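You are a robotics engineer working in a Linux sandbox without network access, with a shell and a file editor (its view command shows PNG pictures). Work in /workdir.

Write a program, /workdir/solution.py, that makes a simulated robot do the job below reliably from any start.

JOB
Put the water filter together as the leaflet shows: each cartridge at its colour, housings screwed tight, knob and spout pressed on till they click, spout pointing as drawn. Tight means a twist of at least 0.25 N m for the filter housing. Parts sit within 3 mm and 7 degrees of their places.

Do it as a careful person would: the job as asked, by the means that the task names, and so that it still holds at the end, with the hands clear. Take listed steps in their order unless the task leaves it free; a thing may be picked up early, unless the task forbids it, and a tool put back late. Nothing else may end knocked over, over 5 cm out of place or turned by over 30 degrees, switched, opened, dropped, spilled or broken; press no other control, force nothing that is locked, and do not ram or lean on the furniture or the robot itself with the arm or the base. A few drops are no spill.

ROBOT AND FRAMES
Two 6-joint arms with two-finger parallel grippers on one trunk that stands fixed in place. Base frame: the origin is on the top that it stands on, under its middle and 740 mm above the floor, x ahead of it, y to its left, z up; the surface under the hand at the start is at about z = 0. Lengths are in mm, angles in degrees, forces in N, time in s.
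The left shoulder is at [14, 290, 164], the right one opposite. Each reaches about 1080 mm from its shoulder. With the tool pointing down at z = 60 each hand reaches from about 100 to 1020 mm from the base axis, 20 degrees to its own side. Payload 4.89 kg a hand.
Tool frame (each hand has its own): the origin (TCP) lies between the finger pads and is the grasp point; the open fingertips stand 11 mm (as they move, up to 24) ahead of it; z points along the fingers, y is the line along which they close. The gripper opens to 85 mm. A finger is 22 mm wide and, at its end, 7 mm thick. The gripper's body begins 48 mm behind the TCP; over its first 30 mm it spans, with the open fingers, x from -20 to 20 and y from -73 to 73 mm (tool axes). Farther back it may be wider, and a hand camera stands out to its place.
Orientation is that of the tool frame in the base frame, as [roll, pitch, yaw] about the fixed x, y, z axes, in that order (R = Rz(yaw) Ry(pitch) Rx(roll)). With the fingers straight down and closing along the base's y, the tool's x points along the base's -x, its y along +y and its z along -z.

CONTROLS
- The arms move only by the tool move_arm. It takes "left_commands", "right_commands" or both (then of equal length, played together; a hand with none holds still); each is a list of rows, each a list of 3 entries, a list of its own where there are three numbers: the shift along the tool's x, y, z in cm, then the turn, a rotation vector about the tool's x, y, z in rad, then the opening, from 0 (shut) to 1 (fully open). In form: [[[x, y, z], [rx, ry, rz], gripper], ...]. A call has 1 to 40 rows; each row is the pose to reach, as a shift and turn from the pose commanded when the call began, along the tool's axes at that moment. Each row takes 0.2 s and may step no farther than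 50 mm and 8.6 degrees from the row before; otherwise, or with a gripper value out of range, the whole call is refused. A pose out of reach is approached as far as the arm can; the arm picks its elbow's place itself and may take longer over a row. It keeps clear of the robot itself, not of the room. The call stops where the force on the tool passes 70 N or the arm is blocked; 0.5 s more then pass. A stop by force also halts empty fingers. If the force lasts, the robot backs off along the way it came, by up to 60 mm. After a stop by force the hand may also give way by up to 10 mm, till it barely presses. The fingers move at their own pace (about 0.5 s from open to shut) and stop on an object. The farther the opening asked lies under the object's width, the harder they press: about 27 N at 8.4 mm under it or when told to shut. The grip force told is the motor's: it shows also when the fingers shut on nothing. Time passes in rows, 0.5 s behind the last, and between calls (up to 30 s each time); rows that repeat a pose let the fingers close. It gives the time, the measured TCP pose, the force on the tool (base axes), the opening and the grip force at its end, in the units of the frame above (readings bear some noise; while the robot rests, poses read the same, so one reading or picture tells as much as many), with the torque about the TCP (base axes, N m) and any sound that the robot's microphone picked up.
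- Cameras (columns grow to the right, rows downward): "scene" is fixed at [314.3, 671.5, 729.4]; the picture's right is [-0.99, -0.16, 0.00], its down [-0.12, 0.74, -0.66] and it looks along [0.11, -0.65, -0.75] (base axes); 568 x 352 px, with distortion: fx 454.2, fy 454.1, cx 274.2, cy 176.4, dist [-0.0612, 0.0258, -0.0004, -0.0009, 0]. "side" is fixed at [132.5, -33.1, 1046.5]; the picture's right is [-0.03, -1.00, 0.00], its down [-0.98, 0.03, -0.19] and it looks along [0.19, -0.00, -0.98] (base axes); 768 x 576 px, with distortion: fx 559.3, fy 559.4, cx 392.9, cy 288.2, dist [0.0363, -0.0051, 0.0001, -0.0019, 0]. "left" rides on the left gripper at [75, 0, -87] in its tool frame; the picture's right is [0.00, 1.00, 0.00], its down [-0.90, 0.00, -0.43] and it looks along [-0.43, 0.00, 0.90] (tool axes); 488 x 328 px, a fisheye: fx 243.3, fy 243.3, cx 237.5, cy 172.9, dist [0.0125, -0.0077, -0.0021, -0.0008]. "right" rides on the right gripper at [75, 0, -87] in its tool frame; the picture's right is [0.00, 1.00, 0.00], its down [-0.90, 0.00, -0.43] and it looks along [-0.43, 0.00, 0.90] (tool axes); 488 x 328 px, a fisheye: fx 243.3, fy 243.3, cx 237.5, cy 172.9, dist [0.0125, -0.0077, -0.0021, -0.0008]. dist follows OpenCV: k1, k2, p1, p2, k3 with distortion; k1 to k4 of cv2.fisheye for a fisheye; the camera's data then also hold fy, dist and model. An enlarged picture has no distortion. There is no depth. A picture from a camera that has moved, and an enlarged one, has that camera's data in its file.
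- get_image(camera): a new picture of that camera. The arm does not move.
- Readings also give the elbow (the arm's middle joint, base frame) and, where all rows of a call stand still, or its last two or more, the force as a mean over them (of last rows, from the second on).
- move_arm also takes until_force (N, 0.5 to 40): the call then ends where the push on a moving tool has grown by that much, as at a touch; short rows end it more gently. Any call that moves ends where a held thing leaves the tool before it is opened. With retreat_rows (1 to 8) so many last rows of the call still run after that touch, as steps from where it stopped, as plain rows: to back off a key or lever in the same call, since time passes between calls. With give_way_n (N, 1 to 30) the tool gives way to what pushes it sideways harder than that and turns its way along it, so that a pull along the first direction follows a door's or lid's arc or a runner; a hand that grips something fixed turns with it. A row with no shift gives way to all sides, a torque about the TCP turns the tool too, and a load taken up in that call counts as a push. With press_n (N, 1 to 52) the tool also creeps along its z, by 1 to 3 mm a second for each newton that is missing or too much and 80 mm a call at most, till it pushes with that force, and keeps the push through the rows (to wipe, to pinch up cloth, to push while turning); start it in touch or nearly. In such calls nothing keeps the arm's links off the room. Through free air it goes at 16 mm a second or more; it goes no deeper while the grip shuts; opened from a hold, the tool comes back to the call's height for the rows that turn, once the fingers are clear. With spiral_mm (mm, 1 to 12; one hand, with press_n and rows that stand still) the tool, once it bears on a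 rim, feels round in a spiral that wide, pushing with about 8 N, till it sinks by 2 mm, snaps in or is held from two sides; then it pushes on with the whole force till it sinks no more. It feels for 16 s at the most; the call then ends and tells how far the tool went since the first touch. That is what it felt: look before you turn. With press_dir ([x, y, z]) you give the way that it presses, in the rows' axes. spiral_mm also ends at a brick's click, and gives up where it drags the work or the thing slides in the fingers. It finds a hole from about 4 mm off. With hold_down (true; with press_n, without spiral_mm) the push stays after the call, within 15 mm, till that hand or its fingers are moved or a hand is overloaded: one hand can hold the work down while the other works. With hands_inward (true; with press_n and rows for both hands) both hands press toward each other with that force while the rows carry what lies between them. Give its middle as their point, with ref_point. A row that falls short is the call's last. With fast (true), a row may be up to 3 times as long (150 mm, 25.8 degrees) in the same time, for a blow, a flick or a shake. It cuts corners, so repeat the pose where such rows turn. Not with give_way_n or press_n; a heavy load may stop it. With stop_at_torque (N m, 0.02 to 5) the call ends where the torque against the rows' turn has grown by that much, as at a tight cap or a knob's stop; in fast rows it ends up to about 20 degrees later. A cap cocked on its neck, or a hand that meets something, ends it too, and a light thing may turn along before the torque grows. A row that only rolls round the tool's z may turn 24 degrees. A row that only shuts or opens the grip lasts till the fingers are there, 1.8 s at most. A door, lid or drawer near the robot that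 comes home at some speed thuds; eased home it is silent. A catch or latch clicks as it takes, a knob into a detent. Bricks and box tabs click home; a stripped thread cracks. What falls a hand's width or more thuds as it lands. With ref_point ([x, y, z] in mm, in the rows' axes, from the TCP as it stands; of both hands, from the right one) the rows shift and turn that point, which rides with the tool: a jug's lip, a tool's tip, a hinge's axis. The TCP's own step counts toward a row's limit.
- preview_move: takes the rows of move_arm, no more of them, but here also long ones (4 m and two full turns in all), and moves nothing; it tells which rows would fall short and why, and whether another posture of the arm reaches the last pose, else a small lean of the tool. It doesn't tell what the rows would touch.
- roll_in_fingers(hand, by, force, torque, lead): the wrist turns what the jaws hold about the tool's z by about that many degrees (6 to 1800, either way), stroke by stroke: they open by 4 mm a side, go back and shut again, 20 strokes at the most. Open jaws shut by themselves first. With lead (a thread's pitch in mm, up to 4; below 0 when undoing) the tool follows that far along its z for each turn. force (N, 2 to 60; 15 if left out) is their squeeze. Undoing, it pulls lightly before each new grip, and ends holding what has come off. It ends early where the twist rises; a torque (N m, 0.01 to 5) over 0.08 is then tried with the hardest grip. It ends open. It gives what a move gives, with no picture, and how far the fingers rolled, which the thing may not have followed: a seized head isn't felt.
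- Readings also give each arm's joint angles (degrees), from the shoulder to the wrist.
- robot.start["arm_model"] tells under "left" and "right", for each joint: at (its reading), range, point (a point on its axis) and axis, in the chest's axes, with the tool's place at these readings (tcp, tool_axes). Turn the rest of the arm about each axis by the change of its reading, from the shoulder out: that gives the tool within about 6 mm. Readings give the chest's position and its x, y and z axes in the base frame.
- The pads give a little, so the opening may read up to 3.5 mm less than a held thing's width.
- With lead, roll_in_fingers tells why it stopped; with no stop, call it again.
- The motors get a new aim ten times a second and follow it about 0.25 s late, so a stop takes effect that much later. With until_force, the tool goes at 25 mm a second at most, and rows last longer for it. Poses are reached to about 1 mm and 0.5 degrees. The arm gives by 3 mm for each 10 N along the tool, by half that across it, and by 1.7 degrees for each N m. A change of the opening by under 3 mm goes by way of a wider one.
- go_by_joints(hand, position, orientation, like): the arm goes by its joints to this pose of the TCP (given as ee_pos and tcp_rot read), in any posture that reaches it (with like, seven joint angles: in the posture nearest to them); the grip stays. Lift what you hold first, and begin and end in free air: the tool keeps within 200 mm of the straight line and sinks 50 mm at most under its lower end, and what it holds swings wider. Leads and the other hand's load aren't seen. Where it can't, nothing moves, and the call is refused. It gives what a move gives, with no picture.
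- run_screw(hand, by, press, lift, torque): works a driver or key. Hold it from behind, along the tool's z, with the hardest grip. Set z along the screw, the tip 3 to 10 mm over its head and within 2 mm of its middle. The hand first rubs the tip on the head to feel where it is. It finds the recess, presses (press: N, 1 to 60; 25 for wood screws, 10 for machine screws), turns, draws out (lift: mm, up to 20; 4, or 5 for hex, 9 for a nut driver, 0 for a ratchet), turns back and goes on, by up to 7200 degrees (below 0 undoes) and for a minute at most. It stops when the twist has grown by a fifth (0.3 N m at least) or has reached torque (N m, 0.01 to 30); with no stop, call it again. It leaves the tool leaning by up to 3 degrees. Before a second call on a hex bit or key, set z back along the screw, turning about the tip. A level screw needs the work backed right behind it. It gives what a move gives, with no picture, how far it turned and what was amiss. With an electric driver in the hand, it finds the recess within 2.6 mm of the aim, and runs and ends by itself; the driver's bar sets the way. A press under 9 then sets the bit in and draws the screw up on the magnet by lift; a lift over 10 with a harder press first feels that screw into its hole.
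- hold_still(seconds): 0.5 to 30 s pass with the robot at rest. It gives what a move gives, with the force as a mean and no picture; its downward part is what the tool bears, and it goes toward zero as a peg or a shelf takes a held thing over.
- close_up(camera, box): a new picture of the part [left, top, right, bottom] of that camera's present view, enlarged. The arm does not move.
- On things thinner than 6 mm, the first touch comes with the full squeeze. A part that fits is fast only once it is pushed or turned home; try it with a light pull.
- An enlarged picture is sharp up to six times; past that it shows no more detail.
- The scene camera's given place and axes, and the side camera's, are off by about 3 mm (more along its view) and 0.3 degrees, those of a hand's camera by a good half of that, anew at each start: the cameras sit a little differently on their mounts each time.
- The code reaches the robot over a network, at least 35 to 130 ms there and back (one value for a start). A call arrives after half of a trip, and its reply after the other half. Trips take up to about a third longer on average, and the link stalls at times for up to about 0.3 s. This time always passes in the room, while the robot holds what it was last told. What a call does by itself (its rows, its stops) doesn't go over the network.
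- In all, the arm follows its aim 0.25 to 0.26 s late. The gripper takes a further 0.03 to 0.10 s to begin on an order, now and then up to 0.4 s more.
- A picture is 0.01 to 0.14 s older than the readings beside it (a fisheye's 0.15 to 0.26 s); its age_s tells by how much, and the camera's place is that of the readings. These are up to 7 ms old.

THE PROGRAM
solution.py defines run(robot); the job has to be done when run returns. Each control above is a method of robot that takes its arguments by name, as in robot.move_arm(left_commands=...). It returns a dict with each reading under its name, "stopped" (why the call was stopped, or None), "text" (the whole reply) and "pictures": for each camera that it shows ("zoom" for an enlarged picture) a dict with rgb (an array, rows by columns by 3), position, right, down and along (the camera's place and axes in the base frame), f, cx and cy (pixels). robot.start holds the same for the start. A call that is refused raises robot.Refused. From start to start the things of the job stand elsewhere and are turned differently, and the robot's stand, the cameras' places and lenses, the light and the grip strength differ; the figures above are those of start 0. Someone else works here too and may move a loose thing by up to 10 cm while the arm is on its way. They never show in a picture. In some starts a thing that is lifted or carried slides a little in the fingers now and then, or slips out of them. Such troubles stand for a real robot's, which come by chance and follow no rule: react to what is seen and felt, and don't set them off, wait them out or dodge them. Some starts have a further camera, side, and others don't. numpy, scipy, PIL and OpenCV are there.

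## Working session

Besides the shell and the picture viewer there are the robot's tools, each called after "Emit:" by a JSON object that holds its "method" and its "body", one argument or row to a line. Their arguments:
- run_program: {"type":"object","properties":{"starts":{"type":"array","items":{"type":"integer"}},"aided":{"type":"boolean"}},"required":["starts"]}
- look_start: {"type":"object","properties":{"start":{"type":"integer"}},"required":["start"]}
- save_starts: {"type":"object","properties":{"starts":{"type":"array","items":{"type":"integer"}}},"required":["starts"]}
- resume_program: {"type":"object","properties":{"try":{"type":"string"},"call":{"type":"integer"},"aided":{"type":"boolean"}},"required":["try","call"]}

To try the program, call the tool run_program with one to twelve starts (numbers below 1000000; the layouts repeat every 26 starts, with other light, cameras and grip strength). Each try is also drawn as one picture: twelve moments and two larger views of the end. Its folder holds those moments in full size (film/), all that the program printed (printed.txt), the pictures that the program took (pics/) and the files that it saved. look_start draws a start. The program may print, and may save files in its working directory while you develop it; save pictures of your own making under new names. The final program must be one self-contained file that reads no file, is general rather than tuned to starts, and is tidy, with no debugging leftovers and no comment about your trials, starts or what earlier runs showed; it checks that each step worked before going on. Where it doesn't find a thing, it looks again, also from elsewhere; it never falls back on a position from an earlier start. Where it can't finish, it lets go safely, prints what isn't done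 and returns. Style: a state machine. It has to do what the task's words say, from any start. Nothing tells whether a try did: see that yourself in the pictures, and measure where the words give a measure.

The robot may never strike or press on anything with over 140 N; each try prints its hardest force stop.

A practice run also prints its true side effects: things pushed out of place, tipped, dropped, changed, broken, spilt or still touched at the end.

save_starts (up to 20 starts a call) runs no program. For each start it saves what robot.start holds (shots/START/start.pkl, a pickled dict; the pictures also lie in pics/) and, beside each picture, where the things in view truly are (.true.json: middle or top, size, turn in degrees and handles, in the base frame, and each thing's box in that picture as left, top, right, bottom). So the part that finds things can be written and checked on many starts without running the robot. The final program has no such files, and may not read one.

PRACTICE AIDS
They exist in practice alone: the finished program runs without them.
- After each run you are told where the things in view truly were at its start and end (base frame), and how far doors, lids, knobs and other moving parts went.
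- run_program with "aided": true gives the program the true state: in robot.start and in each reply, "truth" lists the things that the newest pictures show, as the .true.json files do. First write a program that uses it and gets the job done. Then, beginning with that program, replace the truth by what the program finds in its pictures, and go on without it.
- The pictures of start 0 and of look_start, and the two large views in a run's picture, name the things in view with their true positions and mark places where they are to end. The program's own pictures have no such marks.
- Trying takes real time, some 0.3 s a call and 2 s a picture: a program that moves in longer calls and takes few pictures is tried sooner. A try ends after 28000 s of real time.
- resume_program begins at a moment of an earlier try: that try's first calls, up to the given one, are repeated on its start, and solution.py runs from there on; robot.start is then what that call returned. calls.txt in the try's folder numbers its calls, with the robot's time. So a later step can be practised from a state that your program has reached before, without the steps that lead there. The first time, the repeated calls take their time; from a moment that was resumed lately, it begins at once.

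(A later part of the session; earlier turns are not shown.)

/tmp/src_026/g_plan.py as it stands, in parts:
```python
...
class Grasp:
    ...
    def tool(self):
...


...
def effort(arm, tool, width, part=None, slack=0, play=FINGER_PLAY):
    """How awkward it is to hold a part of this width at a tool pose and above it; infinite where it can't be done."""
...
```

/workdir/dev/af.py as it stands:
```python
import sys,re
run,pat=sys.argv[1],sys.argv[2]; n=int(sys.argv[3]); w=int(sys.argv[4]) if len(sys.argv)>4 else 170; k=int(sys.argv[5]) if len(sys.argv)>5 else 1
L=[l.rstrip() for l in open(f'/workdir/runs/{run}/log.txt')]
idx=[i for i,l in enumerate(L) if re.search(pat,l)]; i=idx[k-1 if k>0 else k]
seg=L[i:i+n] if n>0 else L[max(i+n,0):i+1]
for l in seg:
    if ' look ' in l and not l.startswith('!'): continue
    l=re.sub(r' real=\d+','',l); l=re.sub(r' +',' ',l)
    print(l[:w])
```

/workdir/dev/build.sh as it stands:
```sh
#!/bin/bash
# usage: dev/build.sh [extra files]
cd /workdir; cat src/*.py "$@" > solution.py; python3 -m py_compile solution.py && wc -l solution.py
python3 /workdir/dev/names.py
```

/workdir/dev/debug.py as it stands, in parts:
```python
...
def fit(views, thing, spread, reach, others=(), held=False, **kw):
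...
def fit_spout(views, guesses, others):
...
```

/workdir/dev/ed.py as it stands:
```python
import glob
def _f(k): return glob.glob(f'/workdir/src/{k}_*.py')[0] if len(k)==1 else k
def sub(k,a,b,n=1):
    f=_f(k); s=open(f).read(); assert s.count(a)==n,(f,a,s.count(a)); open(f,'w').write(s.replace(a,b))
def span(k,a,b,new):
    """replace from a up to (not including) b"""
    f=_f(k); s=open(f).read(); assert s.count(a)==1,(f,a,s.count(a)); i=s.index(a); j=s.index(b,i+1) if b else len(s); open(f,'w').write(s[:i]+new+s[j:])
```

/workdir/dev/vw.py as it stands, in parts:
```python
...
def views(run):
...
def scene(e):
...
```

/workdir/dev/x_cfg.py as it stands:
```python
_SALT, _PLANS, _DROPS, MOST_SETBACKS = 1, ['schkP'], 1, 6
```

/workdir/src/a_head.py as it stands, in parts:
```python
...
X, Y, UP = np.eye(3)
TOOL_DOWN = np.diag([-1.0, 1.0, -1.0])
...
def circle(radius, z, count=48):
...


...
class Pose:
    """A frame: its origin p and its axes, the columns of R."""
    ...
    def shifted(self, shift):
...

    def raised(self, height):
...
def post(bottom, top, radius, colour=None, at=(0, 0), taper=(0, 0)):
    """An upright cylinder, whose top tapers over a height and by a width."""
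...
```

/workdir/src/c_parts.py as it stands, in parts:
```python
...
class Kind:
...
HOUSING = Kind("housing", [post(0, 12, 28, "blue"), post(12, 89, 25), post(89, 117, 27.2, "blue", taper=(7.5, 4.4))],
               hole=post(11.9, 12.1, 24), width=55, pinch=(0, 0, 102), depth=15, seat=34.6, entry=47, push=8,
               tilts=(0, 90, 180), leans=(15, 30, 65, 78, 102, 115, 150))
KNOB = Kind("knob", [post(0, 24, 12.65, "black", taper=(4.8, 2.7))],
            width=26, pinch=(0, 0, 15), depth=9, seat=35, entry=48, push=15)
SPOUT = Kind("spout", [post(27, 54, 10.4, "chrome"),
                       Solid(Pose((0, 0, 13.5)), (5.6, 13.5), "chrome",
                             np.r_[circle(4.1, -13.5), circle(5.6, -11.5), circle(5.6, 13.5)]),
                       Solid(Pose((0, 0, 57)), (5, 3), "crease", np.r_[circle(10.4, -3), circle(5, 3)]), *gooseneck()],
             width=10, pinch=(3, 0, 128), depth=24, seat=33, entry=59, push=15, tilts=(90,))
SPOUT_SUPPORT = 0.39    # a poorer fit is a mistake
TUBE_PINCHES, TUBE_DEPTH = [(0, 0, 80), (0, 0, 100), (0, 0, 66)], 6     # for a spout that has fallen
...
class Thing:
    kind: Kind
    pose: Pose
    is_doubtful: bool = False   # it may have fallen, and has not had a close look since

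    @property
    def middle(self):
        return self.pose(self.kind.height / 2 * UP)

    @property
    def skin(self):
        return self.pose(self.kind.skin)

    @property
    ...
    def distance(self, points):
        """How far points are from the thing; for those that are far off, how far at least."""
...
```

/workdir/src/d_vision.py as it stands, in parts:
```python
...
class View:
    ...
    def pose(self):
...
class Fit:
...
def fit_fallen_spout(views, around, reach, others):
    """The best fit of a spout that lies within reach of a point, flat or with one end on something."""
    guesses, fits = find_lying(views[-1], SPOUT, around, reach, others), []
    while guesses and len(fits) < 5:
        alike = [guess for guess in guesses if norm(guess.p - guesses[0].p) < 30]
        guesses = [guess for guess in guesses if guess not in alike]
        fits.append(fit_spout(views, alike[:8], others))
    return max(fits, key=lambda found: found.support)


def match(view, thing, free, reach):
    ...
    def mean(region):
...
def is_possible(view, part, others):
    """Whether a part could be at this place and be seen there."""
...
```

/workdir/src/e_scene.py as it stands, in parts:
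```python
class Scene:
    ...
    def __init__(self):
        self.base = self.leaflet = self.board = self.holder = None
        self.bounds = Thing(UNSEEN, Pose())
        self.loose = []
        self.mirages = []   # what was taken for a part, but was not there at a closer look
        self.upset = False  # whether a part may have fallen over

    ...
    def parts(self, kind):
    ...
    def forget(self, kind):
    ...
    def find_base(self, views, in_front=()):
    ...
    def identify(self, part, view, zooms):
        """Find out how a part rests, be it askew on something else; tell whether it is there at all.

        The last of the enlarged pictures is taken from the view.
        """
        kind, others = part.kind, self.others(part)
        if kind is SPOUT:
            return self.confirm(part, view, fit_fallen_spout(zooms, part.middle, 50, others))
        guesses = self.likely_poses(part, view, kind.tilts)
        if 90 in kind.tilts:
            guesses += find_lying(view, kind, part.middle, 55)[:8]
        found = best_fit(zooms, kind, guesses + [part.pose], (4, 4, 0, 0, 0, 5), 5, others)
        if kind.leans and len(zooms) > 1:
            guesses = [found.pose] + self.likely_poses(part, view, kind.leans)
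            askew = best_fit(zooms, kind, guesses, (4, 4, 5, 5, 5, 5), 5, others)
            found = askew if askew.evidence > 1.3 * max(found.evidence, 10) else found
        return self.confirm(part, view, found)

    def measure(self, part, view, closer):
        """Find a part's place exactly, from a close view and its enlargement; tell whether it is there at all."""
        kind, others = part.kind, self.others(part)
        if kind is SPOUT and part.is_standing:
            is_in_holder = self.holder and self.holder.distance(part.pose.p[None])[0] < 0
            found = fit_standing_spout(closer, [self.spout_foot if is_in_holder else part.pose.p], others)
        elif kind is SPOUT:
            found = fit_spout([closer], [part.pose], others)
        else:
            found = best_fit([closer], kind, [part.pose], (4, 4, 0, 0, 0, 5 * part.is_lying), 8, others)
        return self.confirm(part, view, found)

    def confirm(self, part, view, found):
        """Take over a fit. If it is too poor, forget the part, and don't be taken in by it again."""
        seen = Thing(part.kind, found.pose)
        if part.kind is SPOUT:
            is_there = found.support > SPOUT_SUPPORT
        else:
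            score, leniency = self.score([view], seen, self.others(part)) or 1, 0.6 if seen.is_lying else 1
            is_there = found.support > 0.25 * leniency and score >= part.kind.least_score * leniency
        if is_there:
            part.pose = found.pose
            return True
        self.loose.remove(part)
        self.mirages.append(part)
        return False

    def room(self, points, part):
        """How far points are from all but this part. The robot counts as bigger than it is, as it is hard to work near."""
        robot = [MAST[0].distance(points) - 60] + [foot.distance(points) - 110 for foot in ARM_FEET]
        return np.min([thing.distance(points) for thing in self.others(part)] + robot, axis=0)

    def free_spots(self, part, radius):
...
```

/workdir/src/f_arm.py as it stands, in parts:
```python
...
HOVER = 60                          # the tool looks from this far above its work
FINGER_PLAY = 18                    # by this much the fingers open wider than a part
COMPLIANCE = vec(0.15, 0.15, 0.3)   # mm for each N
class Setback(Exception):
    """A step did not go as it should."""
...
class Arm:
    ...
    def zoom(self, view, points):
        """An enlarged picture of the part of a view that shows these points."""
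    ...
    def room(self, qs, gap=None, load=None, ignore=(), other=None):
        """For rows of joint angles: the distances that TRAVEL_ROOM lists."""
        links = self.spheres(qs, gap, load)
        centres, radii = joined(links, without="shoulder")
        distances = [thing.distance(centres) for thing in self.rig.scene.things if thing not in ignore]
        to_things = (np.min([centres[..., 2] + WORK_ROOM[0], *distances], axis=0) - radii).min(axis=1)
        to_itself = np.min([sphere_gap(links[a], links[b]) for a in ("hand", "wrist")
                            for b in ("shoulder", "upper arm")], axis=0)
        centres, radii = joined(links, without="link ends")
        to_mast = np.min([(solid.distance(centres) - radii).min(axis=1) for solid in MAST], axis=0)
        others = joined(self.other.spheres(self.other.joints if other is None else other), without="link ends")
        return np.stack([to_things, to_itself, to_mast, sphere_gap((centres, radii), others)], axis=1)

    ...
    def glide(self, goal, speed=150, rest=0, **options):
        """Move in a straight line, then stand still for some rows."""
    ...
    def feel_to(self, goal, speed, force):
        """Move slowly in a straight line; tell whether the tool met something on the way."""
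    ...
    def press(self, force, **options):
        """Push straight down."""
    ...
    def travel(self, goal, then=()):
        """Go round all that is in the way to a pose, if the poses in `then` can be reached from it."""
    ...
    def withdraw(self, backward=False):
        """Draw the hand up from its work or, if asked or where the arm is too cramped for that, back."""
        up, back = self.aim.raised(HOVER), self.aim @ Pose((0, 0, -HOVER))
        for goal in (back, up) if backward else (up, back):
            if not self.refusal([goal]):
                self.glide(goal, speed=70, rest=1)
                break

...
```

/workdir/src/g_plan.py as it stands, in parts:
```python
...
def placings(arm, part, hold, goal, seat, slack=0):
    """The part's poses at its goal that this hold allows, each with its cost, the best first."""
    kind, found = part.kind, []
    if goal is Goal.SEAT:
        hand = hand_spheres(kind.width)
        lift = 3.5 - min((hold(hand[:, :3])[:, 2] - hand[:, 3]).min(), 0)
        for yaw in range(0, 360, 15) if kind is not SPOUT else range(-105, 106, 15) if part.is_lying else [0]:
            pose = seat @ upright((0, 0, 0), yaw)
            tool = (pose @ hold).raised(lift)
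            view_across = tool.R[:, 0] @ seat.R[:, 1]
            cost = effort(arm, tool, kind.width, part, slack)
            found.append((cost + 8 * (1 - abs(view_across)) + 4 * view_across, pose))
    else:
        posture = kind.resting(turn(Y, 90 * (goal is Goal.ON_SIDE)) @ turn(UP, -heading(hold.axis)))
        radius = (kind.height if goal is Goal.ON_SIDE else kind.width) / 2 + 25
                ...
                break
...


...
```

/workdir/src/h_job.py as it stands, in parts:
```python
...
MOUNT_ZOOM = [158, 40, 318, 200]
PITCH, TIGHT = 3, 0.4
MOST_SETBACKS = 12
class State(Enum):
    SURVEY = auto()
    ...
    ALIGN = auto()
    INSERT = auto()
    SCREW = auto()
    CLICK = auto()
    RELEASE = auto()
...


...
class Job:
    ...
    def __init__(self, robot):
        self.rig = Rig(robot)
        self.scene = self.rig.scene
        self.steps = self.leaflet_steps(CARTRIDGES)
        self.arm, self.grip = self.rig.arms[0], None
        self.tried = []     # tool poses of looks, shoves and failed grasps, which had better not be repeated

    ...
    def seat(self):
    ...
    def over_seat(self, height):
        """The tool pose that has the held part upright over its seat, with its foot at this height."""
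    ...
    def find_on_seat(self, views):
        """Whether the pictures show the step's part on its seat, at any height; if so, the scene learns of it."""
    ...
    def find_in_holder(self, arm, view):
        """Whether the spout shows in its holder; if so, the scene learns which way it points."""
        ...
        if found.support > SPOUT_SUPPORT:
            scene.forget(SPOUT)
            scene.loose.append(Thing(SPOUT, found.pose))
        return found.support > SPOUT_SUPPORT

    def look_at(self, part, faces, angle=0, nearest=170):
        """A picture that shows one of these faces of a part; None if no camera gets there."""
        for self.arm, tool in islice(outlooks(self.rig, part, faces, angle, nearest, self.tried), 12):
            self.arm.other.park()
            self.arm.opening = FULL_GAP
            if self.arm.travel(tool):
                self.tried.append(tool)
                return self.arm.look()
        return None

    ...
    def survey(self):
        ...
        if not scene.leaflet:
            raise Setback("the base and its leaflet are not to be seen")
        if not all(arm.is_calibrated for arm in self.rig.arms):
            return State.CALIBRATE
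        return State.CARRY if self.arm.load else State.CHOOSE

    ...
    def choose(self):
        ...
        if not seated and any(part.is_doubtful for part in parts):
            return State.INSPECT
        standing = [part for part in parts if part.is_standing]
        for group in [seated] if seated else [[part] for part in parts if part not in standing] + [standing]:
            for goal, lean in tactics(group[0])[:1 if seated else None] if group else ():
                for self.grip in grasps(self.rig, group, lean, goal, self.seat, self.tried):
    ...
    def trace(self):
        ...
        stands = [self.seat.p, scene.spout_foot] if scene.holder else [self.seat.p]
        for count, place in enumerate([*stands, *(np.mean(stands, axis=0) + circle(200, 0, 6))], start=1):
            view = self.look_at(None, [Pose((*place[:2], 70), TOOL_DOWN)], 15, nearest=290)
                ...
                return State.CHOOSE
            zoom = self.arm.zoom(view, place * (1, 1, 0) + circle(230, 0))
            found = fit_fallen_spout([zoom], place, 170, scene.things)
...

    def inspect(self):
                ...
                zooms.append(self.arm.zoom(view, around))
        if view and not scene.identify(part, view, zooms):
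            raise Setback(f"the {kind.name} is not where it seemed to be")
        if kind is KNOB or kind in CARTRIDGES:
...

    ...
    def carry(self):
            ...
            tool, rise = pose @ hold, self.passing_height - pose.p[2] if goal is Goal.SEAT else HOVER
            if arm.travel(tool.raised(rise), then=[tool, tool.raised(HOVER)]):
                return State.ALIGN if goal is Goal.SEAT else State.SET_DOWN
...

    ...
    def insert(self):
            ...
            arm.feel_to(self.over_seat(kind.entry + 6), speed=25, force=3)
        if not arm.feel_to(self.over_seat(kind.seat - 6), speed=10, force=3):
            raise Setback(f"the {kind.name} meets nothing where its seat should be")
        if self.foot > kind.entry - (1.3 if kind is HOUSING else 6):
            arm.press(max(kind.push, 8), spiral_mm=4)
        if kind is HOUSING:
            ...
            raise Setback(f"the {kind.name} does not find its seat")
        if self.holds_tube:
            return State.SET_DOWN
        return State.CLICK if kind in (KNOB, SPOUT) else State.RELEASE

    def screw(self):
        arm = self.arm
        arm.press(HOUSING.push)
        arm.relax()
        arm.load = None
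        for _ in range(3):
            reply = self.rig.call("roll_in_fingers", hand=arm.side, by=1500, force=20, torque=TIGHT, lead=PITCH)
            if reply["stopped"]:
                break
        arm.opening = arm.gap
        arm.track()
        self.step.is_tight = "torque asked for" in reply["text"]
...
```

```bash
cd /workdir && cp -r src /tmp/src_027 && cat > /tmp/e.py <<'EOF'
import sys; sys.path.insert(0,'/workdir/dev')
from ed import *
sub('c','''SPOUT_SUPPORT = 0.39''','''ANY_SPOUT = Kind("spout that points any way", [post(0, 162, 11), post(105, 162, 66)])
SPOUT_SUPPORT = 0.39''')
sub('c','''has not had a close look since
''','''has not had a close look since
    close_looks: tuple = ()     # the enlarged pictures that showed how it rests
''')
sub('e','''        self.upset = False ''','''        self.unsure = []    # where the spout may stand, while it is not known where it is
        self.upset = False ''')
sub('f','''        distances = [thing.distance(centres) for thing in self.rig.scene.things if thing not in ignore]
''','''        scene = self.rig.scene
        distances = [thing.distance(centres) for thing in scene.things + scene.unsure if thing not in ignore]
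''')
sub('f','''FINGER_PLAY = 18 ''','''BACK_OFF = Pose((0, 0, -100))       # this takes slanting fingers clear of the spout
FINGER_PLAY = 18 ''')
sub('f','''        for goal in (back, up) if backward else (up, back):''','''        for goal in (self.aim @ BACK_OFF, back, up) if backward else (up, back):''')
sub('g','''            cost = effort(arm, tool, kind.width, part, slack)
''','''            cost = effort(arm, tool, kind.width, part, slack)
            if kind is SPOUT and part.is_lying and effort(arm, tool @ BACK_OFF, kind.width, part, slack) == np.inf:
                continue
''')
sub('e','''            return self.confirm(part, view, fit_fallen_spout(zooms, part.middle, 50, others))''',
'''            part.close_looks = tuple(zooms)
            return self.confirm(part, view, fit_fallen_spout(zooms, part.middle, 50, others))''')
sub('e','''fit_spout([closer], [part.pose], others)''','''fit_spout([*part.close_looks, closer], [part.pose], others)''')
span('e','''        if is_there:
            part.pose = found.pose''','''    def room(self''','''        if is_there:
            part.pose = found.pose
        else:
            self.dismiss(part)
        return is_there

    def dismiss(self, part):
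        """Forget a part, and don't be taken in by it again."""
        self.loose.remove(part)
        self.mirages.append(part)

''')
sub('e','''"""Take over a fit. If it is too poor, forget the part, and don't be taken in by it again."""''','''"""Take over a fit or, if it is too poor, dismiss the part."""''')
sub('d','''        fits.append(fit_spout(views, alike[:8], others))
''','''        fits.append(fit_spout(views, alike[:8], others))
        if not is_possible(views[-1], Thing(SPOUT, fits[-1].pose), others):
            fits[-1].support *= 0.75
''')
sub('h','''            raise Setback("the base and its leaflet are not to be seen")
''','''            raise Setback("the base and its leaflet are not to be seen")
        if scene.holder and not knows_spout and not scene.parts(SPOUT):
            scene.unsure = [Thing(ANY_SPOUT, Pose(scene.spout_foot))]
''')
sub('h','''            return State.INSPECT
''','''            return State.INSPECT
        if kind is SPOUT:
            self.scene.unsure = []
''')
span('h','''        for count, place in enumerate([*stands''','''            zoom = self.arm.zoom(view, place * (1, 1, 0)''','''        scene.forget(SPOUT)
        scene.unsure = [Thing(ANY_SPOUT, Pose(foot)) for foot in stands]
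        for count, place in enumerate([*stands, *(np.mean(stands, axis=0) + circle(200, 0, 6))], start=1):
            view = self.look_at(None, [Pose((*place[:2], 70), TOOL_DOWN)], 15, nearest=290)
            if not view:
                continue
            if count == 1:
                scene.find_base([view])
                if self.find_on_seat([self.arm.zoom(view, self.seat.p + np.r_[circle(66, 140), [25 * UP]])]):
                    return State.CHOOSE
            if count == 2 and self.find_in_holder(self.arm, view):
                return State.CHOOSE
''')
sub('h','''        if view and not scene.identify(part, view, zooms):
''','''        if kind is SPOUT and not view:
            scene.dismiss(part)
            raise Setback("no camera gets a close look at what seems to be the spout")
        if view and not scene.identify(part, view, zooms):
''')
sub('h','''            if arm.travel(tool.raised(rise), then=[tool, tool.raised(HOVER)]):''','''            if arm.travel(tool.raised(rise), then=[tool, tool @ BACK_OFF if self.holds_tube else tool.raised(HOVER)]):''')
sub('h','''        if not arm.feel_to(self.over_seat(kind.seat - 6), speed=10, force=3):
            raise Setback(f"the {kind.name} meets nothing where its seat should be")
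        if self.foot > kind.entry - (1.3 if kind is HOUSING else 6):
''','''        for count, aside in enumerate(PROBES if self.holds_tube else PROBES[:1]):
            if count:
                arm.glide(arm.pose.raised(4), speed=30)
                arm.glide(self.over_seat(self.foot).shifted(aside), speed=30)
            if not arm.feel_to(self.over_seat(kind.seat - 6).shifted(aside), speed=10, force=3):
                raise Setback(f"the {kind.name} meets nothing where its seat should be")
            if self.foot < kind.entry - 6:
                break
        if self.foot > kind.entry - (1.3 if kind is HOUSING else 6) and not self.holds_tube:
''')
sub('h','''PITCH, TIGHT =''','''# Where a spout that is held by its tube, and would swing if it were rubbed on the rim, feels for its socket.
PROBES = np.r_[[0 * UP], circle(3, 0, 6), circle(5.7, 0, 12)]
PITCH, TIGHT =''')
EOF
python3 /tmp/e.py && dev/build.sh dev/debug.py dev/x_drop.py dev/x_cfg.py
for r in 53 63 73; do echo == $r; python3 dev/af.py 027_start$r 'INSERT \[10' 9 200 -1; done
```

```text
2251 solution.py
unused globals []
unused methods []
unknown attrs set()
== 53
INSERT [10 spout sb4.5] t=1002 #433
 #434 r1 [402.1, -112.8, 175.9] [179.3, 63.2, -179.9] F [0.8, 0.8, -0.5] Mz 0.0 gap 10.3
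 #435 r21 {'until_force': 3} [401.4, -112.7, 163.3] [179.2, 63.2, -179.9] F [-0.4, 0.0, 1.0] Mz -0.05 gap 10.3 stopped in row 9 (right hand): touch
 #436 r8 {'press_n': 15, 'spiral_mm': 4} [401.3, -111.5, 160.8] [179.2, 63.7, 179.7] F [-0.3, -0.7, 8.4] Mz -0.02 gap 10.3 the right tool went since the first touch: [-0.1, 1.3, -2.2]
!!! insert Setback the spout does not find its seat
RECOVER [10 spout sb5.5] t=1040 #436
 #438 r6 [402.7, -112.0, 218.2] [178.9, 63.2, 179.9] F [0.2, 0.4, 0.2] Mz 0.03 gap 10.3
CARRY [10 spout sb5.5] t=1042 #438
 #440 r17 [357.3, -230.7, 96.7] [179.7, -26.9, -120.3] F [-0.3, -0.1, -0.3] Mz -0.02 gap 10.3
== 63
INSERT [10 spout sb2] t=740 #302
 #303 l1 [424.0, -77.7, 173.8] [-177.1, 64.6, -90.3] F [0.9, 0.7, -1.1] Mz 0.04 gap 9.9
 #304 l22 {'until_force': 3} [425.1, -77.2, 161.6] [-177.2, 64.6, -90.3] F [-0.8, -0.4, 1.0] Mz 0.01 gap 9.9 stopped in row 8 (left hand): touch
 #305 l8 {'press_n': 15, 'spiral_mm': 4} [425.2, -73.9, 134.6] [-176.4, 66.1, -89.9] F [2.2, 0.0, 0.6] Mz 0.02 gap 9.9 the left tool went since the first touch: [0.1, 3.2, -26.6] | heard: snap | stopp
SET_DOWN [10 spout sb2] t=754 #305
 #306 l17 {'until_force': 3} [425.3, -73.9, 134.6] [-176.6, 66.1, -90.1] F [1.1, -0.2, -0.5] Mz 0.01 gap 9.9 stopped in row 2 (left hand): touch
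 #307 l1 [424.0, -73.8, 134.9] [-175.4, 66.0, -89.0] F [0.8, -0.1, 0.0] Mz 0.04 gap 27.4
 #309 l6 [420.4, -128.9, 159.6] [-175.4, 66.0, -89.0] F [0.7, 0.2, 0.5] Mz -0.01 gap 27.4
CHOOSE [10 spout sb2.5] t=758 #309
== 73
INSERT [10 spout sb5.0] t=1062 #444
 #445 l1 [314.8, -72.8, 157.5] [178.8, 53.2, -120.1] F [-0.7, -0.1, -0.1] Mz 0.0 gap 10.3
 #446 l22 {'until_force': 3} [315.1, -74.6, 144.9] [178.8, 53.2, -120.0] F [-0.2, 0.0, 0.5] Mz 0.01 gap 10.3 stopped in row 8 (left hand): touch
 #447 l8 {'press_n': 15, 'spiral_mm': 4} [314.7, -76.9, 141.7] [178.4, 53.8, -120.7] F [0.2, 0.4, 9.6] Mz -0.01 gap 10.3 the left tool went since the first touch: [0.0, -2.7, -3.1]
!!! insert Setback the spout does not find its seat
RECOVER [10 spout sb6.0] t=1100 #447
 #449 l6 [313.8, -76.1, 199.7] [178.3, 53.4, -120.7] F [0.2, -0.7, 0.1] Mz 0.04 gap 10.3
CARRY [10 spout sb6.0] t=1102 #449
 #451 l19 [367.0, 407.3, 85.0] [-179.0, -37.1, -121.1] F [-0.9, 0.4, -0.5] Mz 0.03 gap 10.3
```

```bash
cd /workdir && cat > /tmp/e.py <<'EOF'
import sys; sys.path.insert(0,'/workdir/dev')
from ed import *
span('h','''        for count, aside in enumerate(PROBES if''','''            arm.press(max(kind.push, 8)''','''        if not arm.feel_to(self.over_seat(kind.seat - 6), speed=10, force=3):
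            raise Setback(f"the {kind.name} meets nothing where its seat should be")
        if self.holds_tube:
            return State.PROBE
        if self.foot > kind.entry - (1.3 if kind is HOUSING else 6):
''')
sub('h','''        if self.holds_tube:
            return State.SET_DOWN
        return State.CLICK if kind in (KNOB, SPOUT) else State.RELEASE
''','''        return State.CLICK if kind in (KNOB, SPOUT) else State.RELEASE

    def probe(self):
        """Touch down at one place after another: held by its tube, the spout would swing if it were rubbed on the rim."""
        arm, rim = self.arm, max(self.foot, SPOUT.entry)
        for aside in np.r_[circle(3, 0, 6), circle(5.7, 0, 12)]:
            if self.foot < rim - 10:
                return State.SET_DOWN
            arm.glide(arm.pose.raised(rim + 4 - self.foot), speed=30)
            arm.glide(self.over_seat(rim + 4).shifted(aside), speed=30, rest=1)
            arm.feel_to(self.over_seat(SPOUT.seat - 6).shifted(aside), speed=10, force=3)
        raise Setback("the spout does not find its socket")
''')
span('h','''# Where a spout that is held by''','''PITCH, TIGHT =''','')
sub('h','''    INSERT = auto()
''','''    INSERT = auto()
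    PROBE = auto()
''')
EOF
python3 /tmp/e.py && dev/build.sh dev/debug.py dev/x_drop.py dev/x_cfg.py
```

```text
2255 solution.py
unused globals []
unused methods []
unknown attrs set()
```

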